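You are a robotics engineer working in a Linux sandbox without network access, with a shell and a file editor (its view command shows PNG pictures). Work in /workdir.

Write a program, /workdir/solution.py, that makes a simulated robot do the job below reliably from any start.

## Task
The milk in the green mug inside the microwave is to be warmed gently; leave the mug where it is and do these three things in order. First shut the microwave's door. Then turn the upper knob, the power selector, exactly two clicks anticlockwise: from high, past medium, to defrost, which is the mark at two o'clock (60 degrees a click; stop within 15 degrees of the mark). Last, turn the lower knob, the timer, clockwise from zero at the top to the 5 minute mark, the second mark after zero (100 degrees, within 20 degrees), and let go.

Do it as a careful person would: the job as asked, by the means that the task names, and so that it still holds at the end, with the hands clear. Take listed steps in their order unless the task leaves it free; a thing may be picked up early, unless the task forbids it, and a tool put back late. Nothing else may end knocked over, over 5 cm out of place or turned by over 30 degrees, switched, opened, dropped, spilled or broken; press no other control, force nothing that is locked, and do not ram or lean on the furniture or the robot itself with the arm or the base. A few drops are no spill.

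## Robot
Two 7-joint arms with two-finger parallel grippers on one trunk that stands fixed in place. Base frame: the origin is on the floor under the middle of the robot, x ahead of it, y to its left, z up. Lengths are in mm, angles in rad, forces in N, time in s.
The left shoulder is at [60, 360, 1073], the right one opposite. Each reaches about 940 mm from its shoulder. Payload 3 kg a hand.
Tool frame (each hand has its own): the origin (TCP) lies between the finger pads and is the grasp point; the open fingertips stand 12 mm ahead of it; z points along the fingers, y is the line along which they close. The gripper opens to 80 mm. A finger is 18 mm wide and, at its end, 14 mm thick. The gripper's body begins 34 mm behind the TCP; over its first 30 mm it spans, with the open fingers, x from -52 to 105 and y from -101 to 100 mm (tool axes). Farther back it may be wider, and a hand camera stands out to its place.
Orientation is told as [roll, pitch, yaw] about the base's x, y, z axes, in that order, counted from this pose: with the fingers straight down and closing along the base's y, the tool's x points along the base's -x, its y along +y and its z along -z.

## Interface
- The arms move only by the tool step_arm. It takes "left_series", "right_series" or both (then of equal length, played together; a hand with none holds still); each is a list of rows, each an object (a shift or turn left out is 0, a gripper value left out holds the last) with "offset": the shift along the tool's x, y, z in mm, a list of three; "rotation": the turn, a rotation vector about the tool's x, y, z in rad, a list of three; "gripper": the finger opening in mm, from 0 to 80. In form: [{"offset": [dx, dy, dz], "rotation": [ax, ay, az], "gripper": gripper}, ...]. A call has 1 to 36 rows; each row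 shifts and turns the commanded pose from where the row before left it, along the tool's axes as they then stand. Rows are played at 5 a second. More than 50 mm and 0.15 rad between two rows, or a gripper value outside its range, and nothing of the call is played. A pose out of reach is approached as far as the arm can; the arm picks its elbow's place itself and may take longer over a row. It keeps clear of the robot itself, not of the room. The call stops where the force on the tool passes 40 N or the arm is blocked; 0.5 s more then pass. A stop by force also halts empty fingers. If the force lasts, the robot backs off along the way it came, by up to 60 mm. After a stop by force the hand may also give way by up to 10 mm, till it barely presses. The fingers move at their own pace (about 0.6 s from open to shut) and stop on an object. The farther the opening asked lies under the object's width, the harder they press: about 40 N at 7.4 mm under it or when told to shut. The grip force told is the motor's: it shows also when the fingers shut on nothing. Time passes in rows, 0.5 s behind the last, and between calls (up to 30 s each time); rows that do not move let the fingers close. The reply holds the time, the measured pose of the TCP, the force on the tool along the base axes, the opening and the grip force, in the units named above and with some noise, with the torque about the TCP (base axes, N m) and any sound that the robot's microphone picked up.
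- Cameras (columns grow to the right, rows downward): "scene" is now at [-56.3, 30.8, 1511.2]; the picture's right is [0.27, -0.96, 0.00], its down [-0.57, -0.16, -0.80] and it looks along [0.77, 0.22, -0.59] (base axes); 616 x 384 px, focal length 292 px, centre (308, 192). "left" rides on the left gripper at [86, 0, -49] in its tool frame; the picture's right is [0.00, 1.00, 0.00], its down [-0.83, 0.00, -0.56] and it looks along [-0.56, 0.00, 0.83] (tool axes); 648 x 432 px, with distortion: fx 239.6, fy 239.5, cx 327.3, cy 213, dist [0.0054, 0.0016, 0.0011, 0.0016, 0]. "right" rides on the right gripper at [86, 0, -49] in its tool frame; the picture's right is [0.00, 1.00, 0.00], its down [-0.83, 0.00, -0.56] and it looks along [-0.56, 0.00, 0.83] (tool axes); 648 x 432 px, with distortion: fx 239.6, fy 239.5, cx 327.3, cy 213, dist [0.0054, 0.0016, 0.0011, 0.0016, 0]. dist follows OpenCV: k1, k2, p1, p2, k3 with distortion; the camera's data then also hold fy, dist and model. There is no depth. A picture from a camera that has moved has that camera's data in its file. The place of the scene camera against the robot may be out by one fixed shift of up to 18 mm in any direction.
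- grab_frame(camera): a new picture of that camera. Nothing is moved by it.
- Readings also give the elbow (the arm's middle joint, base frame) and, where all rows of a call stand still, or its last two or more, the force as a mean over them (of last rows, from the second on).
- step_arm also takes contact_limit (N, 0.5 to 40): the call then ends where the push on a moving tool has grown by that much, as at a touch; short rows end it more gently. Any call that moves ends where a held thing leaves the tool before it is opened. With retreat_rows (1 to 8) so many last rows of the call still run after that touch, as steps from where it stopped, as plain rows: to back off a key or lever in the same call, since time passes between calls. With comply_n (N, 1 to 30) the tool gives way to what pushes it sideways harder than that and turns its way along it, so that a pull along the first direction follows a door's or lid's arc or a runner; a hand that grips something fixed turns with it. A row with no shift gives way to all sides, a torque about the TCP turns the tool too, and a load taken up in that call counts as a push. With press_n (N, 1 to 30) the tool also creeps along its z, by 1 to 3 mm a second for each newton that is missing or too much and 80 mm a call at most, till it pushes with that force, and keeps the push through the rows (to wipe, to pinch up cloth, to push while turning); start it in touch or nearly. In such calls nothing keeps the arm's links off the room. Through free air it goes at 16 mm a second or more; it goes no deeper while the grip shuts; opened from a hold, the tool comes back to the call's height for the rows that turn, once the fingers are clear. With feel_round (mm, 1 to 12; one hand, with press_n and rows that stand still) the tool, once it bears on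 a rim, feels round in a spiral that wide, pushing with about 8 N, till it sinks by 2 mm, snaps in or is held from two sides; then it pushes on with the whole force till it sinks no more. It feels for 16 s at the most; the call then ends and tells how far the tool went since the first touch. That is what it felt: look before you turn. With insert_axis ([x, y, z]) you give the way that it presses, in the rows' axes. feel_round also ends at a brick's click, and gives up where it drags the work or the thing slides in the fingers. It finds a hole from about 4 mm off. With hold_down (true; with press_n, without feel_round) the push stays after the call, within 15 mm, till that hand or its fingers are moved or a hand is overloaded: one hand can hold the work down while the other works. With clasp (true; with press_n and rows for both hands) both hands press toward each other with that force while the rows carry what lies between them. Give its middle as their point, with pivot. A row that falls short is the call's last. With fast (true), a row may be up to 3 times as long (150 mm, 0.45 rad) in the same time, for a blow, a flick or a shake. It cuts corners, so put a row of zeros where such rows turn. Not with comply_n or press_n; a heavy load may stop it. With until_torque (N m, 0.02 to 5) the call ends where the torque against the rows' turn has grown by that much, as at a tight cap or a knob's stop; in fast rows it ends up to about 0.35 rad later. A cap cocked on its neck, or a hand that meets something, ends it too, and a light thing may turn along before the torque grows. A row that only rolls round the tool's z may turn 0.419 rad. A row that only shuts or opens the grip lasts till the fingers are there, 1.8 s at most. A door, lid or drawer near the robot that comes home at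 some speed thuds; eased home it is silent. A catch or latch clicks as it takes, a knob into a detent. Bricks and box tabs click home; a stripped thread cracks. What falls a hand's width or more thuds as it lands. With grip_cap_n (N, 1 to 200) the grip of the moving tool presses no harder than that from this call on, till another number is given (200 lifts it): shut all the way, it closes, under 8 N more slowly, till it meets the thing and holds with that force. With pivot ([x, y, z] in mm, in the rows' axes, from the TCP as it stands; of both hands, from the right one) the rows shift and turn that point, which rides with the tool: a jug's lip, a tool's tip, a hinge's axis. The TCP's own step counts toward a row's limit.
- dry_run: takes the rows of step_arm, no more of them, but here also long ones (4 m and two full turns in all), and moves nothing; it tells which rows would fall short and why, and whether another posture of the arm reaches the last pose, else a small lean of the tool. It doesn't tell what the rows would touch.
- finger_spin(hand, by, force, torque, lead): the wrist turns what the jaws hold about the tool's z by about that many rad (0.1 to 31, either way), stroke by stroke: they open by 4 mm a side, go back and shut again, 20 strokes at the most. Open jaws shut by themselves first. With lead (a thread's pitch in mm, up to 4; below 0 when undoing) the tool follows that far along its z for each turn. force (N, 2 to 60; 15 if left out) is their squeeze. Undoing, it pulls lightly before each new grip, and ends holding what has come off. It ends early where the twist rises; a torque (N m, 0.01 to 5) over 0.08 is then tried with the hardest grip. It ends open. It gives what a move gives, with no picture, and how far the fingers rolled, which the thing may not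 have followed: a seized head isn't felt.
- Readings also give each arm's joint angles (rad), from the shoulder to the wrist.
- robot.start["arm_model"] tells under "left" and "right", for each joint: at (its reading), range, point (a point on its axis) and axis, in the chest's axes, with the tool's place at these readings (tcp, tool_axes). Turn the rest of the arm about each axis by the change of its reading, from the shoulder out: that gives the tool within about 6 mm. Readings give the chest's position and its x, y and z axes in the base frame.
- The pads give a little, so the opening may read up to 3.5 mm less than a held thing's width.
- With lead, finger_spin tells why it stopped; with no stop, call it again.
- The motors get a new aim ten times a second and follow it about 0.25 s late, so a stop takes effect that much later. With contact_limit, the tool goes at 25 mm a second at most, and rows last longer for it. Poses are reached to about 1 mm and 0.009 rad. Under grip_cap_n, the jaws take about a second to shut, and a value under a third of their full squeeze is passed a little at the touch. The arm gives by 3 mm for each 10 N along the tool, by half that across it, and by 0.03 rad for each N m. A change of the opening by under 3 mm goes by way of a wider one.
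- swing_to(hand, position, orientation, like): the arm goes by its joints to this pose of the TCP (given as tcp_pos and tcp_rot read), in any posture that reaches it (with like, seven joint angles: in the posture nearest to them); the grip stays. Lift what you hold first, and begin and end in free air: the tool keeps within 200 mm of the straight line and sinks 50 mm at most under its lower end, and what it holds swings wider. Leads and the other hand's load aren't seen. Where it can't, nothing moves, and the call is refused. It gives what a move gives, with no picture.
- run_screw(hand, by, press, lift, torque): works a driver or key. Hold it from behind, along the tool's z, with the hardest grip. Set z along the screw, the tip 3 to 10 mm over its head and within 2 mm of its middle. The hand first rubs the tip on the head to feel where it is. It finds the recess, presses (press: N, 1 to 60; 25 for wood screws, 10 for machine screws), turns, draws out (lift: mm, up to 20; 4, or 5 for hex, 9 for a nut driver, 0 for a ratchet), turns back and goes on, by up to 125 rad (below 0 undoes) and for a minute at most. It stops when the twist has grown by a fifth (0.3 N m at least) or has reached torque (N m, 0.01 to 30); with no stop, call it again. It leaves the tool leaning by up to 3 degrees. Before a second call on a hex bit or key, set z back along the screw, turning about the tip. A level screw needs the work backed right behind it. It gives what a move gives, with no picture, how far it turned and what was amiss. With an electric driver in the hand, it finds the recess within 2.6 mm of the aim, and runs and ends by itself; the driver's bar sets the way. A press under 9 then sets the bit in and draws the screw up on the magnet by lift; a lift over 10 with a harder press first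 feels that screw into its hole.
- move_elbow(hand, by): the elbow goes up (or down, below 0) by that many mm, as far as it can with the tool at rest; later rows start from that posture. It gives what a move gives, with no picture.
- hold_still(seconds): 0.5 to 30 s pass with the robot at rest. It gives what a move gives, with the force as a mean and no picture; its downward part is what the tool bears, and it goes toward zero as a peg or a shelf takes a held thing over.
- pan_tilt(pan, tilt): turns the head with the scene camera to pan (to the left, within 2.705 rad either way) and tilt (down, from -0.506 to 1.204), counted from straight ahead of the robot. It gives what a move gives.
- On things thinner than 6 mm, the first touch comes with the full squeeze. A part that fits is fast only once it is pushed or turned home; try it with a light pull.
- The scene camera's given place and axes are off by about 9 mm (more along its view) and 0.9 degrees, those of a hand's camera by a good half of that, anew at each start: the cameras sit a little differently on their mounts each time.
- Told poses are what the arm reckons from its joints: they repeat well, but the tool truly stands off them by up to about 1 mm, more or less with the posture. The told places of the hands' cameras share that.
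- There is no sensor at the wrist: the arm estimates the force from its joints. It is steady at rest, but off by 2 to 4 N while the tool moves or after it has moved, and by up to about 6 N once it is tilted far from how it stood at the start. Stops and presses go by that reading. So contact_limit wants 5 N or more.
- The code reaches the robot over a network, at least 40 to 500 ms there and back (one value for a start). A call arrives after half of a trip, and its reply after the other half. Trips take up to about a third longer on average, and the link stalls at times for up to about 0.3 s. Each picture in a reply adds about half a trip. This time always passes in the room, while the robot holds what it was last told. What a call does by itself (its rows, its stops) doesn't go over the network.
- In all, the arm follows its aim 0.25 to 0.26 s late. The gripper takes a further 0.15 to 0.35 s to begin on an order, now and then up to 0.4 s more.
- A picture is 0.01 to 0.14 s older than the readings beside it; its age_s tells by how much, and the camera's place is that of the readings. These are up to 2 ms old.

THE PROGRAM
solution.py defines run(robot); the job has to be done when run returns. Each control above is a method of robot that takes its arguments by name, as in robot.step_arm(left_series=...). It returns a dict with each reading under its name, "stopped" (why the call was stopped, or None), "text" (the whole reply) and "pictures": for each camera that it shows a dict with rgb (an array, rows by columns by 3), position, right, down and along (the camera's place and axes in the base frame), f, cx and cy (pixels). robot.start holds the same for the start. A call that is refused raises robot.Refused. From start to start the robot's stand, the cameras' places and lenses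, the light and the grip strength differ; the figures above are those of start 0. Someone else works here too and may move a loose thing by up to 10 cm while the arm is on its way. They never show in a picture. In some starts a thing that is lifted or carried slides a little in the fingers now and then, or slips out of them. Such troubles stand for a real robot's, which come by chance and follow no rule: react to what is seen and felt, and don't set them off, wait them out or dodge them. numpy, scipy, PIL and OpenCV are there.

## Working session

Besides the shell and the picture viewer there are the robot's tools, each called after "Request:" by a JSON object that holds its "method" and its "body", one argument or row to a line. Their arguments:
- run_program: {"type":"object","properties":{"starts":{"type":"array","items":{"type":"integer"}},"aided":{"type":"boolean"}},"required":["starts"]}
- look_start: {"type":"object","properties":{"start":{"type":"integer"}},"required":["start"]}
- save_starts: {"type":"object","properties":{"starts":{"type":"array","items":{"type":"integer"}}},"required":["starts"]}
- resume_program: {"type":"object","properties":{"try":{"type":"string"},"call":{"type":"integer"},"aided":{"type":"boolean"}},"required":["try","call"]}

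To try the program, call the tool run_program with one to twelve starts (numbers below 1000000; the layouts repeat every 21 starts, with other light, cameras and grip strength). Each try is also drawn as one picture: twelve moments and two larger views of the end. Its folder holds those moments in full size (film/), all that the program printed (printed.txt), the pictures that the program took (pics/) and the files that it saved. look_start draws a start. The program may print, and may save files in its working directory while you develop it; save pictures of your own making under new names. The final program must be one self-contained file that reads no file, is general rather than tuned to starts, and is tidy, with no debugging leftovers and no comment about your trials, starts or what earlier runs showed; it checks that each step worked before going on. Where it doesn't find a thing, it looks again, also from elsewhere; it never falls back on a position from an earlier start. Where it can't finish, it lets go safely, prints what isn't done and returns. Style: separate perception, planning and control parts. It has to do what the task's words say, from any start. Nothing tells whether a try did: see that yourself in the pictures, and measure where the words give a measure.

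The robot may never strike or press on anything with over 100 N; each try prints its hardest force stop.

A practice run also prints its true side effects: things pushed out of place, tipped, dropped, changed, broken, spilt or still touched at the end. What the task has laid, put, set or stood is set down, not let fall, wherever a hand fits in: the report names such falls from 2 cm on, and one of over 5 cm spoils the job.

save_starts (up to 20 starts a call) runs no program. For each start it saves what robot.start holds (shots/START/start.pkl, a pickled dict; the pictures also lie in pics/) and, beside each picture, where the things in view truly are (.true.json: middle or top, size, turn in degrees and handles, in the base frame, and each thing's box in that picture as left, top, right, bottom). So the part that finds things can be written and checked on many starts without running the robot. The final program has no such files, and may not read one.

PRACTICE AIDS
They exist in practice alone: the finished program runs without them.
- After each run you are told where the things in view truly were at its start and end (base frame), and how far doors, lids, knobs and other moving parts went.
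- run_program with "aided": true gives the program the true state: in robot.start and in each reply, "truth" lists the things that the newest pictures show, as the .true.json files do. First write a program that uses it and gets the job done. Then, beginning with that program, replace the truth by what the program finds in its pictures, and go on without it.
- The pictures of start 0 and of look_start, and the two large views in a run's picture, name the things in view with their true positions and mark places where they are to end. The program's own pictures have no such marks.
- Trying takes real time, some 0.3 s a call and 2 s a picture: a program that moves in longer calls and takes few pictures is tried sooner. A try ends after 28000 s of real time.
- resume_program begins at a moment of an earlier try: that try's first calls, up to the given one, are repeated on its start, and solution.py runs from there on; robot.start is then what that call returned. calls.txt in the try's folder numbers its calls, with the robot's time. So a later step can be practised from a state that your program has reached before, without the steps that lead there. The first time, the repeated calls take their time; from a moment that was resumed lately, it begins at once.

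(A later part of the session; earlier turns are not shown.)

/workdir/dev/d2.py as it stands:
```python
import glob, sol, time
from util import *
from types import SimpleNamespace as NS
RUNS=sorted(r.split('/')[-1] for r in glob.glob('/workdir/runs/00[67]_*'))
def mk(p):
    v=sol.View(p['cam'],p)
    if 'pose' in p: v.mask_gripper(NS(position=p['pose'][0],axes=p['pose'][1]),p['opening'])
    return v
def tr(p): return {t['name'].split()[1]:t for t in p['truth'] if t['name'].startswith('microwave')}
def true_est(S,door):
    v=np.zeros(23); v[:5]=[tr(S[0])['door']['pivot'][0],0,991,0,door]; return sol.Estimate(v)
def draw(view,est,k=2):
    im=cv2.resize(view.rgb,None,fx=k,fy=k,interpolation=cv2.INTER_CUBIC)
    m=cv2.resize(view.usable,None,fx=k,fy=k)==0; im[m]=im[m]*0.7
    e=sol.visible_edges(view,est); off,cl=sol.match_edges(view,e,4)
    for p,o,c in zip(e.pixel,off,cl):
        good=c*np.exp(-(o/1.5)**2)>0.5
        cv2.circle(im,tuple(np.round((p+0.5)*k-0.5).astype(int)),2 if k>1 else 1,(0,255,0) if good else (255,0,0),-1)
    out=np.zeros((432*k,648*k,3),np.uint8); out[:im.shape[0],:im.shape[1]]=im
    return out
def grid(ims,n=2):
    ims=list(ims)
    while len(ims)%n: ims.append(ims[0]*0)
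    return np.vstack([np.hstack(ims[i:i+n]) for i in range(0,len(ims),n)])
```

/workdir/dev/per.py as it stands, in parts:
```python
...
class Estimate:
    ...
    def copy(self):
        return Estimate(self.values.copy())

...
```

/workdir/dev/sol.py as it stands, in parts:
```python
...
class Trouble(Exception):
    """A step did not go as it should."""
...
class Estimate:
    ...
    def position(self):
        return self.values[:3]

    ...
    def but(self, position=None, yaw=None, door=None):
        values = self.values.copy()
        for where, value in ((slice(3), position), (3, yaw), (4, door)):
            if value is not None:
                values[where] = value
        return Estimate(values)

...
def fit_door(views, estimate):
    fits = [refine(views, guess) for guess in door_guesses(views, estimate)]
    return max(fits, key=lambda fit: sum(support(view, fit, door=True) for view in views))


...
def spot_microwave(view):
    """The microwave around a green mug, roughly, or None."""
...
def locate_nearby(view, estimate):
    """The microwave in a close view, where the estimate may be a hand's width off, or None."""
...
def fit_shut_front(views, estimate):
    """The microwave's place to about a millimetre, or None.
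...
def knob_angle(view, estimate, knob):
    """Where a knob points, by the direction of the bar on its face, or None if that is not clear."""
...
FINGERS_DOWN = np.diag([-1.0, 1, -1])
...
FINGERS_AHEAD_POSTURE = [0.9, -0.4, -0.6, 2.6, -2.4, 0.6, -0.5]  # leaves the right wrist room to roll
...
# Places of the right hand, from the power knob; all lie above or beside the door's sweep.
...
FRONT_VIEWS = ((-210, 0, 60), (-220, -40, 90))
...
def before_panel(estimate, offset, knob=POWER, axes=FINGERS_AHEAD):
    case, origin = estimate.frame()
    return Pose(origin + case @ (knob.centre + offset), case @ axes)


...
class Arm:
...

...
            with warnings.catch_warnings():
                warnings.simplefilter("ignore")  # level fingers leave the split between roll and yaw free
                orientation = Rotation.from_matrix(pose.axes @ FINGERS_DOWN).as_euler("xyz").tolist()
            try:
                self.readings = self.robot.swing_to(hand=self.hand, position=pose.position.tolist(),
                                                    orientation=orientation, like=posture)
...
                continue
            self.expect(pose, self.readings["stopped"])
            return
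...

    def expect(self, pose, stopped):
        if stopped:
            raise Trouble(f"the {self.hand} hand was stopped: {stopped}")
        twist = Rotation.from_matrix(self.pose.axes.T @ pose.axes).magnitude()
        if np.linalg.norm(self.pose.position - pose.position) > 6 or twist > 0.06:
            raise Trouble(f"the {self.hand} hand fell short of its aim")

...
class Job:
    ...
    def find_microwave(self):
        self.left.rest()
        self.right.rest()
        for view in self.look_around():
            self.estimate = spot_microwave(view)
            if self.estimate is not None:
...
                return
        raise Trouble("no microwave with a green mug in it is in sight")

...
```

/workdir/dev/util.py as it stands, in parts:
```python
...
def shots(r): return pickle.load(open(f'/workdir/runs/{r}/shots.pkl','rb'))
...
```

Request:
{"method": "run_program", "body": {
  "starts": [210,211,212,213],
  "aided": true
}}

```text
start 210: the program ran to its end; ended at 125 s after 34 calls; force stops 0; side effects: none; picture: runs/011_start210/film.png
truly, at the start (base frame, mm): microwave door middle [565.0, 156.0, 991.0], turned to 70.0 degrees (shut 0.0, open 100.0); microwave power dial middle [708.0, -173.0, 1044.0], turned to 180.0 degrees (shut 0.0, open 180.0); microwave timer dial middle [708.0, -173.0, 947.0], turned to 0.0 degrees (shut 0.0, open 300.0); teaspoon middle [620.0, 450.0, 917.0], turned -80.0 degrees
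truly, at the end (base frame, mm): microwave door middle [565.0, 156.0, 991.0], turned to 70.0 degrees (shut 0.0, open 100.0); microwave power dial middle [708.0, -173.0, 1044.0], turned to 180.0 degrees (shut 0.0, open 180.0); microwave timer dial middle [708.0, -173.0, 947.0], turned to 0.0 degrees (shut 0.0, open 300.0); teaspoon middle [620.0, 450.0, 917.0], turned -80.0 degrees
truly, parts that move: microwave door turns from 0 (shut) to 100 (open) degrees: 70 at the start, 70 to 70 on the way, 70 at the end; microwave power dial turns from 0 (shut) to 180 (open) degrees: 180 at the start, 180 to 180 on the way, 180 at the end; microwave timer dial turns from 0 (shut) to 300 (open) degrees: 0 at the start, 0 to 0 on the way, 0 at the end
-140 1215 ok(0.84,-2.05) ok(0.88,-2.12) ok(0.83,-2.18) ok(0.83,-2.23) ok(0.84,-2.29)
-140 1245 ok(0.82,-2.00) ok(0.81,-2.06) backREF ok(0.81,-2.13) backREF ok(0.80,-2.18) ok(0.76,-2.24)
-140 1275 ok(0.75,-1.94) ok(0.69,-1.99) ok(0.64,-2.06) ok(0.80,-2.13) ok(0.77,-2.17)

start 211: the program ran to its end; ended at 117 s after 32 calls; force stops 0; side effects: none; picture: runs/011_start211/film.png
truly, at the start (base frame, mm): microwave door middle [615.0, 156.0, 991.0], turned to 70.0 degrees (shut 0.0, open 100.0); microwave power dial middle [758.0, -174.0, 1044.0], turned to 180.0 degrees (shut 0.0, open 180.0); microwave timer dial middle [758.0, -174.0, 947.0], turned to 0.0 degrees (shut 0.0, open 300.0); teaspoon middle [670.0, 450.0, 917.0], turned -80.0 degrees
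truly, at the end (base frame, mm): microwave door middle [615.0, 156.0, 991.0], turned to 70.0 degrees (shut 0.0, open 100.0); microwave power dial middle [758.0, -174.0, 1044.0], turned to 180.0 degrees (shut 0.0, open 180.0); microwave timer dial middle [758.0, -174.0, 947.0], turned to 0.0 degrees (shut 0.0, open 300.0)
truly, parts that move: microwave door turns from 0 (shut) to 100 (open) degrees: 70 at the start, 70 to 70 on the way, 70 at the end; microwave power dial turns from 0 (shut) to 180 (open) degrees: 180 at the start, 180 to 180 on the way, 180 at the end; microwave timer dial turns from 0 (shut) to 300 (open) degrees: 0 at the start, 0 to 0 on the way, 0 at the end
-175 1215 ok(0.79,-2.12) ok(0.79,-2.19) ok(0.79,-2.25) ok(0.79,-2.31) ok(0.82,-2.36)
-175 1245 ok(0.73,-2.06) ok(0.67,-2.12) ok(0.78,-2.19) ok(0.76,-2.25) ok(0.72,-2.31)
-175 1275 ok(0.60,-1.99) ok(0.53,-2.05) ok(0.65,-2.12) ok(0.58,-2.19) ok(0.73,-2.24)

start 212: the program ran to its end; ended at 119 s after 32 calls; force stops 0; side effects: none; picture: runs/011_start212/film.png
truly, at the start (base frame, mm): microwave door middle [565.0, 156.0, 991.0], turned to 70.0 degrees (shut 0.0, open 100.0); microwave power dial middle [708.0, -174.0, 1044.0], turned to 180.0 degrees (shut 0.0, open 180.0); microwave timer dial middle [708.0, -174.0, 947.0], turned to 0.0 degrees (shut 0.0, open 300.0); teaspoon middle [620.0, 450.0, 917.0], turned -80.0 degrees
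truly, at the end (base frame, mm): microwave door middle [565.0, 156.0, 991.0], turned to 70.0 degrees (shut 0.0, open 100.0); microwave power dial middle [708.0, -174.0, 1044.0], turned to 180.0 degrees (shut 0.0, open 180.0); microwave timer dial middle [708.0, -174.0, 947.0], turned to 0.0 degrees (shut 0.0, open 300.0); teaspoon middle [620.0, 450.0, 917.0], turned -80.0 degrees
truly, parts that move: microwave door turns from 0 (shut) to 100 (open) degrees: 70 at the start, 70 to 70 on the way, 70 at the end; microwave power dial turns from 0 (shut) to 180 (open) degrees: 180 at the start, 180 to 180 on the way, 180 at the end; microwave timer dial turns from 0 (shut) to 300 (open) degrees: 0 at the start, 0 to 0 on the way, 0 at the end
-210 1215 ok(0.54,-2.20) ok(0.62,-2.26) ok(0.72,-2.33) ok(0.69,-2.40) ok(0.78,-2.44)
-210 1245 ok(0.57,-2.13) ok(0.66,-2.20) ok(0.61,-2.27) ok(0.71,-2.33) ok(0.68,-2.39)
-210 1275 ok(0.58,-2.05) ok(0.50,-2.14) ok(0.64,-2.19) ok(0.58,-2.27) ok(0.52,-2.33)

start 213: the program ran to its end; ended at 127 s after 32 calls; force stops 0; side effects: none; picture: runs/011_start213/film.png
truly, at the start (base frame, mm): microwave door middle [565.0, 156.0, 991.0], turned to 70.0 degrees (shut 0.0, open 100.0); microwave power dial middle [708.0, -174.0, 1044.0], turned to 180.0 degrees (shut 0.0, open 180.0); microwave timer dial middle [708.0, -174.0, 947.0], turned to 0.0 degrees (shut 0.0, open 300.0); teaspoon middle [620.0, 450.0, 917.0], turned -80.0 degrees; mug middle [902.0, 29.0, 949.0], turned -90.0 degrees; microwave turntable middle [902.0, 47.0, 898.0], turned to 0.0 degrees (shut 0.0, open 90.0); kettle switch middle [864.0, 412.0, 948.0], turned to 0.0 degrees (shut 0.0, open 14.0)
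truly, at the end (base frame, mm): microwave door middle [565.0, 156.0, 991.0], turned to 70.0 degrees (shut 0.0, open 100.0); microwave power dial middle [708.0, -174.0, 1044.0], turned to 180.0 degrees (shut 0.0, open 180.0); microwave timer dial middle [708.0, -174.0, 947.0], turned to 0.0 degrees (shut 0.0, open 300.0); teaspoon middle [620.0, 450.0, 917.0], turned -80.0 degrees
truly, parts that move: microwave door turns from 0 (shut) to 100 (open) degrees: 70 at the start, 70 to 70 on the way, 70 at the end; microwave power dial turns from 0 (shut) to 180 (open) degrees: 180 at the start, 180 to 180 on the way, 180 at the end; microwave timer dial turns from 0 (shut) to 300 (open) degrees: 0 at the start, 0 to 0 on the way, 0 at the end; microwave turntable turns from 0 (shut) to 90 (open) degrees: 0 at the start, 0 to 0 on the way, 0 at the end; kettle switch turns from 0 (shut) to 14 (open) degrees: 0 at the start, 0 to 0 on the way, 0 at the end
-260 1215 ok(0.32,-2.39) ok(0.46,-2.45) ok(0.51,-2.49) ok(0.61,-2.53) ok(0.75,-2.57)
-260 1245 ok(0.27,-2.33) ok(0.46,-2.37) ok(0.58,-2.40) ok(0.59,-2.46) ok(0.61,-2.52)
-260 1275 ok(0.30,-2.23) ok(0.45,-2.26) ok(0.41,-2.35) ok(0.56,-2.39) ok(0.63,-2.43)
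```

```bash
cd /workdir/dev; python - <<'E'
s=open('sol.py').read()
old=s[s.index("    def swing(self"):s.index("    def expect(")]
s=s.replace(old,'''    def swing(self, poses, posture):
        """Go by the joints to the first of these poses that the robot finds a way to."""
        for pose in poses:
            with warnings.catch_warnings():
                warnings.simplefilter("ignore")  # level fingers leave the split between roll and yaw free
                orientation = Rotation.from_matrix(pose.axes @ FINGERS_DOWN).as_euler("xyz").tolist()
            try:
                self.readings = self.robot.swing_to(hand=self.hand, position=pose.position.tolist(),
                                                    orientation=orientation, like=posture)
            except self.robot.Refused:
                continue
            self.expect(pose, self.readings["stopped"])
            return
        raise Trouble(f"the {self.hand} arm found no way to its place")

''')
s=s.replace("self.right.swing(before_panel(self.estimate, OVERVIEWS[0]), FINGERS_AHEAD_POSTURE)",
            "self.right.swing([before_panel(self.estimate, place) for place in OVERVIEWS], FINGERS_AHEAD_POSTURE)")
s=s.replace("OVERVIEWS = ((-250, 0, 200), (-220, -50, 170), (-270, 40, 170))","OVERVIEWS = ((-250, 0, 200), (-220, -50, 190), (-270, 20, 210))")
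open('sol.py','w').write(s)
E
cp sol.py ../solution.py; cd ..; python -c "import solution"; python -m pyflakes solution.py 2>&1 | head; awk 'length>120' solution.py; sed -n '1,/^# Control/p' solution.py
```

```text
python3.13: No module named pyflakes
"""Warm the milk: shut the microwave's door, select defrost, set the timer to five minutes.

Perception fits an edge model of the microwave to the pictures, planning turns that fit into tool
poses, and control plays and checks the moves. Lengths are in mm and angles in degrees.

The microwave's own frame lies at the middle of its front: x inward, y to the left, z up.
Knob angles count clockwise from twelve o'clock.
"""
import warnings
from dataclasses import dataclass
from functools import cached_property
from itertools import product

import cv2
import numpy as np
from scipy.ndimage import maximum_filter1d
from scipy.spatial.transform import Rotation

X, Y, Z = np.eye(3)


def turn(axis, degrees):
    return Rotation.from_rotvec(np.radians(degrees) * np.asarray(axis, float)).as_matrix()


def unit(vector):
    return vector / np.maximum(np.linalg.norm(vector, axis=-1, keepdims=True), 1e-9)


def dot(a, b):
    return np.sum(a * b, axis=-1)


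@dataclass(frozen=True)
class Pose:
    position: np.ndarray
    axes: np.ndarray  # columns: the tool's x, y and z in the base frame


class Trouble(Exception):
    """A step did not go as it should."""


# ======================================================================================
# The microwave's build
# ======================================================================================

HALF_WIDTH, TOP, BOTTOM, DEPTH = 228.0, 128.0, -127.0, 355.0
FRONT_TOP, FRONT_THICKNESS, CASE_BOTTOM, BEVEL = 125.0, 27.0, -121.3, 1.2
DOOR_EDGE, PANEL_EDGE = -114.0, -118.2
WINDOW = (-59.2, 185.9, -79.6, 83.4)  # right, left, low, high
CAVITY, CAVITY_MOUTH = (-108.0, 204.5, -103.8, 101.0), 33.0
HANDLE_BOX = ((-47, -98, -85), (-29, -80, 85))
HINGE = np.array([0, HALF_WIDTH, 0])
TURNTABLE = np.array([180.0, 40.0, -40.0])  # at half a mug's height
KNOB_RADIUS, KNOB_HEIGHT, BAR_HEIGHT = 19.4, 19.0, 32.0


@dataclass(frozen=True)
class Knob:
    name: str
    centre: np.ndarray
    first: float  # the mark that it is turned from
    goal: float
    tolerance: float
    run_down: float  # how far it turns back by itself while the hand works
    longest_stroke: float  # keeps the wide gripper off what the microwave stands on
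    look_from: np.ndarray  # the tool's place, from the centre, that shows the bar well


POWER = Knob("power selector", np.array([0, -173.5, 53]), first=180, goal=60, tolerance=8,
             run_down=0, longest_stroke=65, look_from=np.array([-70, 0, -65]))
TIMER = Knob("timer", np.array([0, -173.5, -44]), first=0, goal=100, tolerance=8,
             run_down=3, longest_stroke=37, look_from=np.array([-75, 0, -15]))


class Outline:
    """Points along the microwave's edges, with their direction and, if known, their brighter side."""

    def __init__(self):
        self._samples = []
        self._add_case()
        self._add_door()
        self._add_panel()
        self.point, self.along, self.brighter, self.facing, self.on_door = map(np.array, zip(*self._samples))
        self.solids = [  # low corner, high corner, whether it swings with the door
            ((CAVITY_MOUTH + 1, 1 - HALF_WIDTH, CASE_BOTTOM + 1), (DEPTH - 1, HALF_WIDTH - 1, TOP - 1), False),
            ((BEVEL + 1, 1 - HALF_WIDTH, BOTTOM + 1), (FRONT_THICKNESS + 2, PANEL_EDGE - 1, FRONT_TOP - 1), False),
            ((BEVEL + 1, DOOR_EDGE + 1, BOTTOM + 1), (FRONT_THICKNESS - 1, HALF_WIDTH - 1, FRONT_TOP - 1), True),
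            (*HANDLE_BOX, True)]

    def _add_case(self):
        self._frame(CAVITY_MOUTH, CAVITY, inside=1, trim=16)
        self._line((FRONT_THICKNESS, PANEL_EDGE, CASE_BOTTOM), (FRONT_THICKNESS, HALF_WIDTH, CASE_BOTTOM), Z)
        for x in (FRONT_THICKNESS, DEPTH):
            self._line((x, -HALF_WIDTH, TOP), (x, HALF_WIDTH, TOP))
        for y in (-HALF_WIDTH, HALF_WIDTH):
            self._line((FRONT_THICKNESS, y, TOP), (DEPTH, y, TOP))

    def _add_door(self):
        for x in (BEVEL, FRONT_THICKNESS):
            self._frame(x, WINDOW, inside=-1, on_door=True)
            for z in (BOTTOM, FRONT_TOP):
                self._line((x, DOOR_EDGE, z), (x, HALF_WIDTH, z), on_door=True)
        self._line((BEVEL, HALF_WIDTH + 2, BOTTOM), (BEVEL, HALF_WIDTH + 2, FRONT_TOP), on_door=True)
        self._line((BEVEL, DOOR_EDGE, BOTTOM), (BEVEL, DOOR_EDGE, FRONT_TOP), Y, on_door=True)
        self._line((FRONT_THICKNESS, DOOR_EDGE, BOTTOM), (FRONT_THICKNESS, DOOR_EDGE, FRONT_TOP), on_door=True)

    def _add_panel(self):
        for z in (BOTTOM, FRONT_TOP):
            self._line((BEVEL, -HALF_WIDTH, z), (BEVEL, PANEL_EDGE, z))
        self._line((BEVEL, PANEL_EDGE, BOTTOM), (BEVEL, PANEL_EDGE, FRONT_TOP), -Y)
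        self._line((BEVEL, -HALF_WIDTH, BOTTOM), (BEVEL, -HALF_WIDTH, FRONT_TOP))
        for knob, angle in product((POWER, TIMER), range(0, 360, 12)):
            out = turn(X, angle) @ Z
            foot, along = knob.centre + KNOB_RADIUS * out, np.cross(X, out)
            self._samples.append((foot, along, -out, out, False))
            self._samples.append((foot - KNOB_HEIGHT * X, along, -out, -out, False))

    def _line(self, a, b, brighter=(0, 0, 0), on_door=False, trim=6):
        a, b = np.array(a, float), np.array(b, float)
        length, along = np.linalg.norm(b - a), unit(b - a)
        for s in np.linspace(trim, length - trim, round(length / 10)):
            self._samples.append((a + s * along, along, np.array(brighter, float), np.zeros(3), on_door))

    def _frame(self, x, bounds, inside, **options):
        right, left, low, high = bounds
        self._line((x, right, low), (x, left, low), inside * Z, **options)
        self._line((x, right, high), (x, left, high), -inside * Z, **options)
        self._line((x, right, low), (x, right, high), inside * Y, **options)
        self._line((x, left, low), (x, left, high), -inside * Y, **options)


OUTLINE = Outline()

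# ======================================================================================
# Perception
# ======================================================================================

CAMERAS = ("scene", "left", "right")
# How far each value of an Estimate may be off before any picture is weighed.
SPREAD = np.r_[[100] * 3, 20, 30, [14] * 3, [0.8] * 3, [3.5, 3.5, 7, 0.4, 0.4, 0.4] * 2]
FAINT_EDGE = 0.012  # the relative step in brightness per pixel that counts as half an edge
DIRECTIONS = 16
GOOD_SUPPORT = 0.5


@dataclass(frozen=True)
class Estimate:
    """The microwave's position, yaw and door angle, then each camera's shift and turn on its mount."""
    values: np.ndarray

    @property
    def position(self):
        return self.values[:3]

    @property
    def yaw(self):
        return self.values[3]

    @property
    def door(self):
        return self.values[4]

    @staticmethod
    def mount_slice(camera):
        first = 5 + 6 * CAMERAS.index(camera)
        return slice(first, first + 6)

    def mount(self, camera):
        return self.values[self.mount_slice(camera)]

    def but(self, position=None, yaw=None, door=None):
        values = self.values.copy()
        for where, value in ((slice(3), position), (3, yaw), (4, door)):
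            if value is not None:
                values[where] = value
        return Estimate(values)

    def frame(self, of_door=False):
        """Rotation and origin, in the base frame, of the case or of the door."""
        axes = turn(Z, self.yaw)
        swing = turn(Z, -self.door if of_door else 0)
        return axes @ swing, self.position + axes @ (HINGE - swing @ HINGE)

    def place(self, points, on_door):
        (axes, origin), (door_axes, door_origin) = self.frame(), self.frame(of_door=True)
        return np.where(on_door[:, None], points @ door_axes.T + door_origin, points @ axes.T + origin)


class View:
    """A picture with its camera model."""

    def __init__(self, camera, picture):
        self.camera = camera
        self.rgb = np.ascontiguousarray(picture["rgb"], np.uint8)
        self.grey = cv2.GaussianBlur(self.rgb.astype(np.float32).mean(axis=2), (0, 0), 0.8)
        self.origin = np.array(picture["position"], float)
        self.axes = np.array([picture[key] for key in ("right", "down", "along")], float)
        self.focal = np.array([picture["f"], picture.get("fy", picture["f"])], float)
        self.centre = np.array([picture["cx"], picture["cy"]], float)
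        self.distortion = np.array(picture.get("dist", np.zeros(5)), float)
        self.usable = np.zeros(self.grey.shape, np.uint8)
        self.usable[4:-4, 4:-4] = 1

    def mask_gripper(self, tool, opening):
        for side in (-1, 1):
            finger = np.array([(x, side * (opening / 2 + y), z) for x in (-16, 16)
                               for y, z in ((-8, 16), (20, 16), (-8, -12), (5, -40), (48, -40))])
            pixels = self.project(tool.position + finger @ tool.axes.T, np.zeros(6))
            cv2.fillConvexPoly(self.usable, cv2.convexHull(pixels.astype(np.int32)), 0)
        self.usable[-45:] = 0

    def project(self, points, mount):
        axes = Rotation.from_rotvec(np.radians(mount[3:])).as_matrix() @ self.axes
        local = (points - self.origin - mount[:3] @ self.axes) @ axes.T
        depth = np.maximum(local[..., 2], 1)
        x, y = local[..., 0] / depth, local[..., 1] / depth
        k1, k2, p1, p2, k3 = self.distortion
        r2 = np.minimum(x * x + y * y, 9)
        scale = 1 + r2 * (k1 + r2 * (k2 + r2 * k3))
        u = x * scale + 2 * p1 * x * y + p2 * (r2 + 2 * x * x)
        v = y * scale + 2 * p2 * x * y + p1 * (r2 + 2 * y * y)
        return np.stack([u, v], -1) * self.focal + self.centre

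    def ray(self, pixel):
        return unit(np.r_[(pixel - self.centre) / self.focal, 1] @ self.axes)

    @staticmethod
    def sample(image, pixels):
        flat = np.clip(pixels, -9, 9999).astype(np.float32).reshape(len(pixels), -1, 2)
        return cv2.remap(image, flat[..., 0], flat[..., 1], cv2.INTER_LINEAR).reshape(pixels.shape[:-1])

    @cached_property
    def edge_maps(self):
        """Blurred edge strength by direction: first toward the brighter side, then for either side."""
        down, right = np.gradient(np.log(self.grey + 20))
        maps = np.zeros((DIRECTIONS, *self.grey.shape), np.int8)
        for i in range(DIRECTIONS):
            c, s = np.cos(2 * np.pi * i / DIRECTIONS), np.sin(2 * np.pi * i / DIRECTIONS)
            slope = np.maximum(c * right + s * down - np.abs(c * down - s * right), 0).astype(np.float32)
            strength = 127 * slope ** 2 / (slope ** 2 + FAINT_EDGE ** 2)
            maps[i] = self.usable * (cv2.GaussianBlur(strength, (0, 0), 1.5) - cv2.GaussianBlur(strength, (0, 0), 6))
        return np.concatenate([maps, np.maximum(maps, np.roll(maps, DIRECTIONS // 2, axis=0))])


@dataclass(frozen=True)
class Edges:
    """The outline's points that one view shows."""
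    index: np.ndarray
    point: np.ndarray
    pixel: np.ndarray
    normal: np.ndarray  # in the picture; toward the brighter side where that is known
    signed: np.ndarray

    def only(self, chosen):
        return Edges(*(array[chosen] for array in (self.index, self.point, self.pixel, self.normal, self.signed)))

    def of_part(self, door):
        return self.only(OUTLINE.on_door[self.index] == door)


def visible_edges(view, estimate):
    points, along, brighter, facing = (
        estimate.place(OUTLINE.point + step, OUTLINE.on_door)
        for step in (0, OUTLINE.along, OUTLINE.brighter, OUTLINE.facing))
    rays = points - view.origin
    seen = (dot(facing - points, rays) <= 0) & (rays @ view.axes[2] > 30)
    for low, high, on_door in OUTLINE.solids:
        axes, origin = estimate.frame(on_door)
        eye, local = (view.origin - origin) @ axes, rays @ axes + 1e-9
        crossings = np.array([(low - eye) / local, (high - eye) / local])
        enter, leave = crossings.min(axis=0).max(axis=1), crossings.max(axis=0).min(axis=1)
        seen &= ~((enter < leave) & (enter < 1) & (leave > 0))
    pixels, along, brighter = view.project(np.array([points, along, brighter]), estimate.mount(view.camera))
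    normal = unit(along - pixels)[:, ::-1] * [1, -1]
    normal[dot(normal, brighter - pixels) < 0] *= -1
    seen &= view.sample(view.usable, pixels) > 0
    return Edges(np.arange(len(points)), points, pixels, normal, OUTLINE.brighter.any(axis=1)).only(seen)


def match_edges(view, edges, reach):
    """For each point: the pixels along its normal to the likeliest edge, and that edge's clarity (0 to 1)."""
    if len(edges.index) == 0:
        return np.zeros(0), np.zeros(0)
    steps = np.arange(-reach - 1, reach + 1.01, 0.5)
    normal = edges.normal[:, None, None]
    grid = (edges.pixel[:, None, None] + steps[:, None, None] * normal
            + np.arange(-3, 4)[:, None] * normal[..., ::-1] * [1, -1])
    profile = view.sample(view.grey, grid).mean(axis=2)
    slope = (profile[:, 2:] - profile[:, :-2]) / (profile.mean(axis=1, keepdims=True) + 20)
    slope = np.where(edges.signed[:, None], slope, np.abs(slope))
    before, middle, after, steps = slope[:, :-2], slope[:, 1:-1], slope[:, 2:], steps[2:-2]
    is_peak = (middle >= before) & (middle > after) & (middle > 0)
    clarity = is_peak * middle ** 2 / (middle ** 2 + FAINT_EDGE ** 2)
    best = np.argmax(clarity * np.abs(middle) ** 0.25 * np.exp(-(steps / reach) ** 2), axis=1)
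    peak = np.arange(len(best)), best
    bend = np.minimum(before[peak] - 2 * middle[peak] + after[peak], -1e-9)
    return steps[best] + np.clip(0.25 * (before[peak] - after[peak]) / bend, -0.5, 0.5), clarity[peak]


def support(view, estimate, door):
    """The share of the door's or the case's outline that the picture bears out."""
    offset, clarity = match_edges(view, visible_edges(view, estimate).of_part(door), reach=4)
    return np.sum(clarity * np.exp(-(offset / 1.5) ** 2)) / max(len(offset), 40)


def edge_slopes(view, estimate, edges):
    """How far each edge moves along its normal with each value of the estimate."""
    slopes = np.zeros((len(edges.index), len(SPREAD)))
    for i in np.r_[:5, Estimate.mount_slice(view.camera)]:
        nudged = Estimate(estimate.values + 0.01 * np.eye(len(SPREAD))[i])
        points = nudged.place(OUTLINE.point[edges.index], OUTLINE.on_door[edges.index])
        slopes[:, i] = dot(view.project(points, nudged.mount(view.camera)) - edges.pixel, edges.normal) / 0.01
    return slopes


def refine(views, estimate, reaches=(14, 10, 7, 5, 3.5, 2.5, 2.5), spread=SPREAD):
    """Robust least squares that draws the outline onto the edges of all the views together."""
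    prior = np.r_[estimate.values[:5], np.zeros(len(spread) - 5)]
    for reach in reaches:
        seen = [(view, visible_edges(view, estimate)) for view in views]
        slopes = np.vstack([edge_slopes(view, estimate, edges) for view, edges in seen])
        offset, clarity = np.hstack([match_edges(view, edges, reach) for view, edges in seen])
        step = np.zeros(len(spread))
        for _ in range(4):
            weight = 0.2 * clarity / (1 + ((offset - slopes @ step) / (0.35 * reach)) ** 2)
            step = np.linalg.solve(slopes.T @ (slopes * weight[:, None]) + np.diag(spread ** -2.0),
                                   slopes.T @ (weight * offset) + (prior - estimate.values) / spread ** 2)
        estimate = Estimate(estimate.values + step)
    return estimate


def coarse_scores(view, estimate, door, shifts=((0, 0, 0),)):
    """How well the door's or the case's outline lies on edges, for each shift of the microwave."""
    edges = visible_edges(view, estimate).of_part(door).only(slice(None, None, 2))
    direction = np.round(np.arctan2(edges.normal[:, 1], edges.normal[:, 0]) * DIRECTIONS / (2 * np.pi))
    layer = direction.astype(int) % DIRECTIONS + DIRECTIONS * ~edges.signed
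    last_pixel = np.array(view.grey.shape[::-1]) - 1
    scores = []
    for batch in np.array_split(shifts, 1 + len(shifts) // 200):  # in batches, to spare memory
        pixels = view.project(edges.point + batch[:, None], estimate.mount(view.camera))
        column, row = np.moveaxis(np.clip(np.round(pixels), 0, last_pixel).astype(int), -1, 0)
        scores.append(view.edge_maps[layer, row, column].sum(axis=1))
    return np.concatenate(scores) / (len(layer) + 20)


def door_guesses(views, estimate):
    """The estimate at the three door angles that suit the views best, best first."""
    guesses = [estimate.but(door=angle) for angle in range(111)]
    scores = np.array([sum(coarse_scores(view, guess, door=True)[0] for view in views) for guess in guesses])
    peaks = np.flatnonzero(scores == maximum_filter1d(scores, 9))
    return [guesses[i] for i in peaks[np.argsort(-scores[peaks])][:3]]


def fit_door(views, estimate):
    fits = [refine(views, guess) for guess in door_guesses(views, estimate)]
    return max(fits, key=lambda fit: sum(support(view, fit, door=True) for view in views))


def search(view, estimate, anchor, ray, distances, leeway, yaws):
    """The best fit whose point `anchor` lies within `leeway` of a ray from the camera."""
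    sideways = unit(np.cross(ray, Z))
    plane = np.array([sideways, np.cross(ray, sideways)])
    found = []
    for distance, yaw in product(distances, yaws):
        guess = estimate.but(position=view.origin + distance * ray - turn(Z, yaw) @ anchor, yaw=yaw)
        steps = np.arange(-leeway, leeway, 2.5 * distance / view.focal[0])
        shifts = np.array(list(product(steps, steps))) @ plane
        scores = coarse_scores(view, guess, False, shifts)
        found.append((scores.max(), guess.but(position=guess.position + shifts[scores.argmax()])))
    found.sort(key=lambda pair: -pair[0])
    fits = [refine([view], door_guesses([view], guess)[0], reaches=(6, 4, 3, 2.5)) for _, guess in found[:4]]
    return max(fits, key=lambda fit: support(view, fit, door=False))


def green_spots(view):
    """The middles of the largest green patches."""
    hsv = cv2.cvtColor(cv2.GaussianBlur(view.rgb, (0, 0), 1), cv2.COLOR_RGB2HSV)
    _, _, stats, middles = cv2.connectedComponentsWithStats(cv2.inRange(hsv, (35, 90, 25), (85, 255, 255)))
    areas = stats[1:, cv2.CC_STAT_AREA]
    return [middles[1 + i] for i in np.argsort(-areas)[:3] if areas[i] >= 15]


def spot_microwave(view):
    """The microwave around a green mug, roughly, or None."""
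    blank = Estimate(np.zeros(len(SPREAD))).but(door=90)
    fits = [search(view, blank, TURNTABLE, view.ray(spot), np.geomspace(400, 1600, 33), 110, range(-30, 31, 10))
            for spot in green_spots(view)]
    best = max(fits, key=lambda fit: support(view, fit, door=False), default=None)
    return best if best is not None and support(view, best, door=False) > GOOD_SUPPORT else None


def locate_nearby(view, estimate):
    """The microwave in a close view, where the estimate may be a hand's width off, or None."""
    offset = estimate.position - view.origin
    distances = np.linalg.norm(offset) + np.arange(-112, 113, 14)
    fit = search(view, estimate, np.zeros(3), unit(offset), distances, 112, estimate.yaw + np.arange(-5, 6, 5))
    fit = fit_door([view], fit)
    return fit if support(view, fit, door=False) > GOOD_SUPPORT else None


def fit_shut_front(views, estimate):
    """The microwave's place to about a millimetre, or None.

    Views from differently turned hands tell the camera's seat on its mount apart from that place.
    """
    spread = SPREAD.copy()
    spread[4] = 0.01
    fit = refine(views, estimate.but(door=0), spread=spread)
    shares = [(support(view, fit, door=False) + support(view, fit, door=True)) / 2 for view in views]
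    return fit if np.mean(shares) > GOOD_SUPPORT and min(shares) > 0.7 * GOOD_SUPPORT else None


def knob_angle(view, estimate, knob):
    """Where a knob points, by the direction of the bar on its face, or None if that is not clear."""
    axes, origin = estimate.frame()
    # The bar looks alike after half a turn, so only the half circle around the knob's way is tried.
    angles = (knob.first + knob.goal) / 2 + np.arange(-90, 90)
    across, along = np.meshgrid(np.arange(-9, 9.1, 0.5), np.arange(-13, 13.1, 1), indexing="ij")
    patch = np.stack([np.full_like(along, -BAR_HEIGHT), across, along], -1)
    points = knob.centre + np.array([patch @ turn(X, angle).T for angle in angles])
    pixels = view.project(origin + points @ axes.T, estimate.mount(view.camera))
    energy = np.mean(np.diff(view.sample(view.grey, pixels).mean(axis=2), axis=1) ** 2, axis=1)
    clear = (view.sample(view.usable, pixels).all() and energy.max() > 10 * np.median(energy)
             and support(view, estimate, door=False) > GOOD_SUPPORT / 2)
    return angles[energy.argmax()] if clear else None


# ======================================================================================
# Planning
# ======================================================================================

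FINGERS_DOWN = np.diag([-1.0, 1, -1])
FINGERS_AHEAD = np.column_stack([Z, -Y, X])  # with the camera on top
FINGERS_AHEAD_POSTURE = [0.9, -0.4, -0.6, 2.6, -2.4, 0.6, -0.5]  # leaves the right wrist room to roll
REST = {"left": Pose(np.array([450.0, 380, 1320]), FINGERS_DOWN),
        "right": Pose(np.array([480.0, -290, 1320]), FINGERS_DOWN)}
HEAD_TURNS = ((0, 0.55), (0.4, 0.55), (-0.4, 0.55), (0, 0.3), (0, 0.8))

# Places of the right hand, from the power knob; all lie above or beside the door's sweep.
OVERVIEWS = ((-250, 0, 200), (-220, -50, 190), (-270, 20, 210))
FRONT_VIEWS = ((-210, 0, 60), (-220, -40, 90))
OUT_OF_THE_WAY = (-220, -110, 130)
CLEAR_OF_KNOBS = (-150, 0, -40)

PUSH_RADIUS, PUSH_HEIGHT, HOVER_HEIGHT, PUSH_TILT = 250, TOP - 30, TOP + 110, 35
FINGERTIP = 14
SLOW_FROM = 10  # the door angle from which the door is eased into its catch
KNOB_STANDOFF, KNOB_GRIP = 70, 20  # the tool's distance from the panel


def before_panel(estimate, offset, knob=POWER, axes=FINGERS_AHEAD):
    case, origin = estimate.frame()
    return Pose(origin + case @ (knob.centre + offset), case @ axes)


def survey_poses(estimate):
    """Poses that face the control panel with the hand rolled, pitched and yawed."""
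    turned = (FINGERS_AHEAD @ turn(Z, -55), FINGERS_AHEAD @ turn(Y, 15),
              FINGERS_AHEAD @ turn(Z, 55), turn(Z, -20) @ FINGERS_AHEAD)
    return [before_panel(estimate, (0, 15, -35) - 145 * axes[:, 2], axes=axes) for axes in turned]


def at_knob(estimate, knob, distance, roll):
    return before_panel(estimate, -distance * X, knob, FINGERS_AHEAD @ turn(Z, roll))


def strokes(knob, angle):
    """How many equal strokes bring the knob from this angle to its goal, and the turn of each."""
    total = knob.goal + knob.run_down - angle
    count = int(np.ceil(abs(total) / knob.longest_stroke))
    return count, total / count


def at_door(estimate, angle, gap=0, height=PUSH_HEIGHT):
    """The left hand, leaning toward the door's upper frame, with its fingertips `gap` before it."""
    door, origin = estimate.but(door=angle).frame(of_door=True)
    return Pose(origin + door @ (-FINGERTIP - gap, HALF_WIDTH - PUSH_RADIUS, height),
                door @ turn(Y, -PUSH_TILT) @ FINGERS_DOWN)


def above_door(estimate, angle):
    return at_door(estimate, angle, gap=90, height=HOVER_HEIGHT)


def door_arc(estimate):
    """From above the open door down to its face, and along its swing till it is nearly shut."""
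    last = min(estimate.door, SLOW_FROM)
    angles = np.linspace(estimate.door + 3, last, 2 + int((estimate.door - last) / 4))
    return [at_door(estimate, estimate.door, gap=50)] + [at_door(estimate, angle) for angle in angles]


def door_nudges(estimate):
    """Short steps over the rest of the door's swing."""
    first = min(estimate.door, SLOW_FROM)
    return [at_door(estimate, angle) for angle in np.linspace(first, 0, 2 + int(abs(first) / 1.5))[1:]]


# ======================================================================================
# Control
```

```bash
cd /workdir/dev; python - <<'E'
s=open('sol.py').read()
s=s.replace('''SPREAD = np.r_[[100] * 3, 20, 30, [14] * 3, [0.8] * 3, [3.5, 3.5, 7, 0.4, 0.4, 0.4] * 2]
''','''SPREAD = np.array([100, 100, 100, 20, 30,  # the microwave and its door
                   14, 14, 14, 0.8, 0.8, 0.8,  # the scene camera
                   3.5, 3.5, 7, 0.4, 0.4, 0.4,  # the left camera
                   3.5, 3.5, 7, 0.4, 0.4, 0.4])  # the right camera
''')
s=s.replace("DIRECTIONS = 16\nGOOD_SUPPORT = 0.5\n","DIRECTIONS = 16  # of the edges, in the coarse search\nGOOD_SUPPORT = 0.5  # the share of an outline that has to be seen for a fit to count\n")
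s=s.replace("    spread[4] = 0.01\n","    spread[4] = 0.01  # holds the door's angle\n")
s=s.replace('''def fit_door(views, estimate):
''','''def fit_door(views, estimate):
    """The estimate refined on these views, with the door's angle found afresh."""
''')
open('sol.py','w').write(s)
E
cat > t9.py <<'E'
from d2 import *
import warnings; warnings.simplefilter('error')
S=shots('007_start7'); t=true_est(S,70); rng=np.random.default_rng(0)
def alt(i,f):
    p=dict(S[i]); p['rgb']=f(p['rgb'].copy()); return mk(p)
def green(u,v):
    def f(im): im[:]=im[::-1,::-1]; im[np.ptp(im,axis=2)>25]=120; cv2.circle(im,(u,v),8,(20,120,20),-1); return im
    return f
for name,f in (('black',lambda im:im*0),('noise',lambda im:rng.integers(0,255,im.shape,dtype=np.uint8)),('flipped+green',green(300,200)),('corner green',green(3,3))):
    print(name,sol.spot_microwave(alt(0,f)),sol.locate_nearby(alt(3,f),t),sol.fit_shut_front([alt(i,f) for i in (12,13,14)],t),sol.knob_angle(alt(17,f),t.but(door=0),sol.POWER))
print('behind the camera',sol.locate_nearby(mk(S[3]),t.but(position=[-500,0,991])))
# darker, blurrier and grainier than recorded
def harsh(im): return np.clip(cv2.GaussianBlur(im.astype(np.float32),(0,0),1.2)*0.55+rng.normal(size=im.shape)*3,0,255).astype(np.uint8)
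for r in RUNS[2:]:
    S=shots(r); t=true_est(S,70)
    e=sol.spot_microwave(alt(0,harsh)); e=e and sol.locate_nearby(alt(3,harsh),e); e=e and sol.locate_nearby(alt(12,harsh),e); d=e and e.door
    e=e and sol.fit_shut_front([alt(i,harsh) for i in (12,13,14,15,16)],e)
    print(r,d and round(d,1),e and (e.position-t.position).round(1),e and [sol.knob_angle(alt(i,harsh),e,k) for i,k in ((17,sol.POWER),(20,sol.POWER),(18,sol.TIMER),(23,sol.TIMER))])
E
python t9.py | sed 's/np.float64//g'
cat > faults2.py <<'E'


# ---- alternative viewpoints (development only)
_run2 = run
def run(robot):
    import os, re
    case = int(re.findall(r'\d+', os.getcwd())[-1]) % 2
    g = globals()
    g['OVERVIEWS'] = OVERVIEWS[1 + case:]; g['FRONT_VIEWS'] = FRONT_VIEWS[1:]
    ka = knob_angle; n = [0]
    def late(v, e, k):
        n[0] += 1
        return ka(v, e, k) if n[0] % (2 + case) == 0 else None
    g['knob_angle'] = late
    _run2(robot)
E
cat sol.py wrap.py faults2.py > ../solution.py
```

```text
black None None None None
noise Estimate(values=array([ 127.79, -304.91, 1387.03,  -20.13,   61.69,   -0.01,    0.01,   -0.  ,   -0.01,   -0.1 ,    0.17,    0.  ,    0.  ,    0.  ,    0.  ,    0.  ,    0.  ,    0.  ,    0.  ,    0.  ,    0.  ,
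          0.  ,    0.  ])) Estimate(values=array([ 745.19,   14.45, 1072.68,   -5.43,   31.26,    0.  ,    0.  ,    0.  ,    0.  ,    0.  ,    0.  ,    0.  ,    0.  ,    0.  ,    0.  ,    0.  ,    0.  ,    0.  ,   -0.  ,   -0.01,    0.23,
          0.14,   -0.2 ])) Estimate(values=array([774.16,   1.93, 991.41,   0.03,   0.  ,   0.  ,   0.  ,   0.  ,   0.  ,   0.  ,   0.  ,   0.  ,   0.  ,   0.  ,   0.  ,   0.  ,   0.  ,  -0.91,  -3.  ,   2.42,   0.15,   0.  ,   0.07])) None
flipped+green None None None None
corner green None None None None
behind the camera None
007_start11 -0.3 [ 0.7 -0.6 -0.3] [(180.0), (59.0), (0.0), (108.0)]
007_start13 -0.1 [-0.7 -0.8 -0.1] [None, (60.0), (0.0), (108.0)]
007_start16 -0.0 [-0.6  0.3  0.1] [(180.0), (59.0), (0.0), (108.0)]
007_start2 -0.2 [-0.5 -0.2  0.1] [(180.0), (60.0), (0.0), (107.0)]
007_start23 0.4 [-0.9  1.   0.5] [(180.0), (60.0), (0.0), (108.0)]
007_start28 -0.0 [0.  1.5 0. ] [(180.0), (60.0), (1.0), (107.0)]
007_start7 -0.2 [ 0.5  0.7 -0.3] [(180.0), (60.0), (0.0), (107.0)]
007_start9 -0.2 [-0.4  0.6 -0. ] [(180.0), (59.0), (0.0), (105.0)]Exception ignored in: <_io.FileIO name='/workdir/runs/007_start7/shots.pkl' mode='rb' closefd=True>
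Traceback (most recent call last):
  File "/workdir/dev/util.py", line 33, in shots
    def shots(r): return pickle.load(open(f'/workdir/runs/{r}/shots.pkl','rb'))
ResourceWarning: unclosed file <_io.BufferedReader name='/workdir/runs/007_start7/shots.pkl'>
Exception ignored in: <_io.FileIO name='/workdir/runs/007_start11/shots.pkl' mode='rb' closefd=True>
Traceback (most recent call last):
  File "/workdir/dev/util.py", line 33, in shots
    def shots(r): return pickle.load(open(f'/workdir/runs/{r}/shots.pkl','rb'))
ResourceWarning: unclosed file <_io.BufferedReader name='/workdir/runs/007_start11/shots.pkl'>
Exception ignored in: <_io.FileIO name='/workdir/runs/007_start13/shots.pkl' mode='rb' closefd=True>
Traceback (most recent call last):
  File "/workdir/dev/util.py", line 33, in shots
    def shots(r): return pickle.load(open(f'/workdir/runs/{r}/shots.pkl','rb'))
ResourceWarning: unclosed file <_io.BufferedReader name='/workdir/runs/007_start13/shots.pkl'>
Exception ignored in: <_io.FileIO name='/workdir/runs/007_start16/shots.pkl' mode='rb' closefd=True>
Traceback (most recent call last):
  File "/workdir/dev/util.py", line 33, in shots
    def shots(r): return pickle.load(open(f'/workdir/runs/{r}/shots.pkl','rb'))
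ResourceWarning: unclosed file <_io.BufferedReader name='/workdir/runs/007_start16/shots.pkl'>
Exception ignored in: <_io.FileIO name='/workdir/runs/007_start2/shots.pkl' mode='rb' closefd=True>
Traceback (most recent call last):
  File "/workdir/dev/util.py", line 33, in shots
    def shots(r): return pickle.load(open(f'/workdir/runs/{r}/shots.pkl','rb'))
ResourceWarning: unclosed file <_io.BufferedReader name='/workdir/runs/007_start2/shots.pkl'>
Exception ignored in: <_io.FileIO name='/workdir/runs/007_start23/shots.pkl' mode='rb' closefd=True>
Traceback (most recent call last):
  File "/workdir/dev/util.py", line 33, in shots
    def shots(r): return pickle.load(open(f'/workdir/runs/{r}/shots.pkl','rb'))
ResourceWarning: unclosed file <_io.BufferedReader name='/workdir/runs/007_start23/shots.pkl'>
Exception ignored in: <_io.FileIO name='/workdir/runs/007_start28/shots.pkl' mode='rb' closefd=True>
Traceback (most recent call last):
  File "/workdir/dev/util.py", line 33, in shots
    def shots(r): return pickle.load(open(f'/workdir/runs/{r}/shots.pkl','rb'))
ResourceWarning: unclosed file <_io.BufferedReader name='/workdir/runs/007_start28/shots.pkl'>
Exception ignored in: <_io.FileIO name='/workdir/runs/007_start7/shots.pkl' mode='rb' closefd=True>
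Traceback (most recent call last):
  File "/workdir/dev/util.py", line 33, in shots
    def shots(r): return pickle.load(open(f'/workdir/runs/{r}/shots.pkl','rb'))
ResourceWarning: unclosed file <_io.BufferedReader name='/workdir/runs/007_start7/shots.pkl'>
Exception ignored in: <_io.FileIO name='/workdir/runs/007_start9/shots.pkl' mode='rb' closefd=True>
Traceback (most recent call last):
  File "/workdir/dev/util.py", line 33, in shots
    def shots(r): return pickle.load(open(f'/workdir/runs/{r}/shots.pkl','rb'))
ResourceWarning: unclosed file <_io.BufferedReader name='/workdir/runs/007_start9/shots.pkl'>
```

Request:
{"method": "run_program", "body": {
  "starts": [220,221],
  "aided": true
}}

```text
start 220: the program ran to its end; ended at 167 s after 75 calls; force stops 0; side effects: none; picture: runs/012_start220/film.png
truly, at the start (base frame, mm): microwave door middle [615.0, 156.0, 991.0], turned to 70.0 degrees (shut 0.0, open 100.0); microwave power dial middle [758.0, -173.0, 1044.0], turned to 180.0 degrees (shut 0.0, open 180.0); microwave timer dial middle [758.0, -173.0, 947.0], turned to 0.0 degrees (shut 0.0, open 300.0)
truly, at the end (base frame, mm): microwave door middle [786.0, 56.0, 991.0], turned to -0.0 degrees (shut 0.0, open 100.0); microwave power dial middle [758.0, -173.0, 1044.0], turned to 59.5 degrees (shut 0.0, open 180.0); microwave timer dial middle [758.0, -173.0, 947.0], turned to 100.0 degrees (shut 0.0, open 300.0); mug middle [937.0, 58.0, 949.0], turned 143.0 degrees; microwave turntable middle [951.0, 48.0, 898.0], turned to 953.4 degrees (shut 0.0, open 90.0)
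truly, parts that move: microwave door turns from 0 (shut) to 100 (open) degrees: 70 at the start, -0 to 70 on the way, -0 at the end; microwave power dial turns from 0 (shut) to 180 (open) degrees: 180 at the start, 59.5 to 180 on the way, 59.5 at the end; microwave timer dial turns from 0 (shut) to 300 (open) degrees: 0 at the start, 0 to 101.3 on the way, 100 at the end; microwave turntable turns from 0 (shut) to 90 (open) degrees: 0 at the start, 0 to 953.4 on the way, 953.4 at the end
The power selector stands at 59 degrees.
The timer stands at 99 degrees.
Done: the door is shut, the power is on defrost and the timer is at five minutes.

start 221: the program ran to its end; ended at 157 s after 83 calls; force stops 0; side effects: none; picture: runs/012_start221/film.png
truly, at the start (base frame, mm): microwave door middle [565.0, 156.0, 991.0], turned to 70.0 degrees (shut 0.0, open 100.0); microwave power dial middle [708.0, -173.0, 1044.0], turned to 180.0 degrees (shut 0.0, open 180.0); microwave timer dial middle [708.0, -173.0, 947.0], turned to 0.0 degrees (shut 0.0, open 300.0); teaspoon middle [620.0, 450.0, 917.0], turned -80.0 degrees; kettle switch middle [863.0, 413.0, 948.0], turned to 0.0 degrees (shut 0.0, open 14.0); mug middle [902.0, 30.0, 949.0], turned -90.0 degrees; kettle lid middle [961.0, 465.0, 1125.0], turned to -0.0 degrees (shut 0.0, open 82.0)
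truly, at the end (base frame, mm): microwave door middle [736.0, 56.0, 991.0], turned to -0.0 degrees (shut 0.0, open 100.0); microwave power dial middle [708.0, -173.0, 1044.0], turned to 60.2 degrees (shut 0.0, open 180.0); microwave timer dial middle [708.0, -173.0, 947.0], turned to 104.2 degrees (shut 0.0, open 300.0); mug middle [884.0, 51.0, 949.0], turned 167.0 degrees; microwave turntable middle [902.0, 48.0, 898.0], turned to 977.2 degrees (shut 0.0, open 90.0); teaspoon middle [620.0, 450.0, 917.0], turned -80.0 degrees
truly, parts that move: microwave door turns from 0 (shut) to 100 (open) degrees: 70 at the start, -0 to 70 on the way, -0 at the end; microwave power dial turns from 0 (shut) to 180 (open) degrees: 180 at the start, 60.2 to 180 on the way, 60.2 at the end; microwave timer dial turns from 0 (shut) to 300 (open) degrees: 0 at the start, 0 to 105.6 on the way, 104.2 at the end; kettle switch turns from 0 (shut) to 14 (open) degrees: 0 at the start, 0 to 0 on the way, 0 at the end; kettle lid turns from 0 (shut) to 82 (open) degrees: -0 at the start, -0 to -0 on the way, -0 at the end; microwave turntable turns from 0 (shut) to 90 (open) degrees: 0 at the start, 0 to 977.2 on the way, 977.2 at the end
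The power selector stands at 60 degrees.
The timer stands at 104 degrees.
Done: the door is shut, the power is on defrost and the timer is at five minutes.
```

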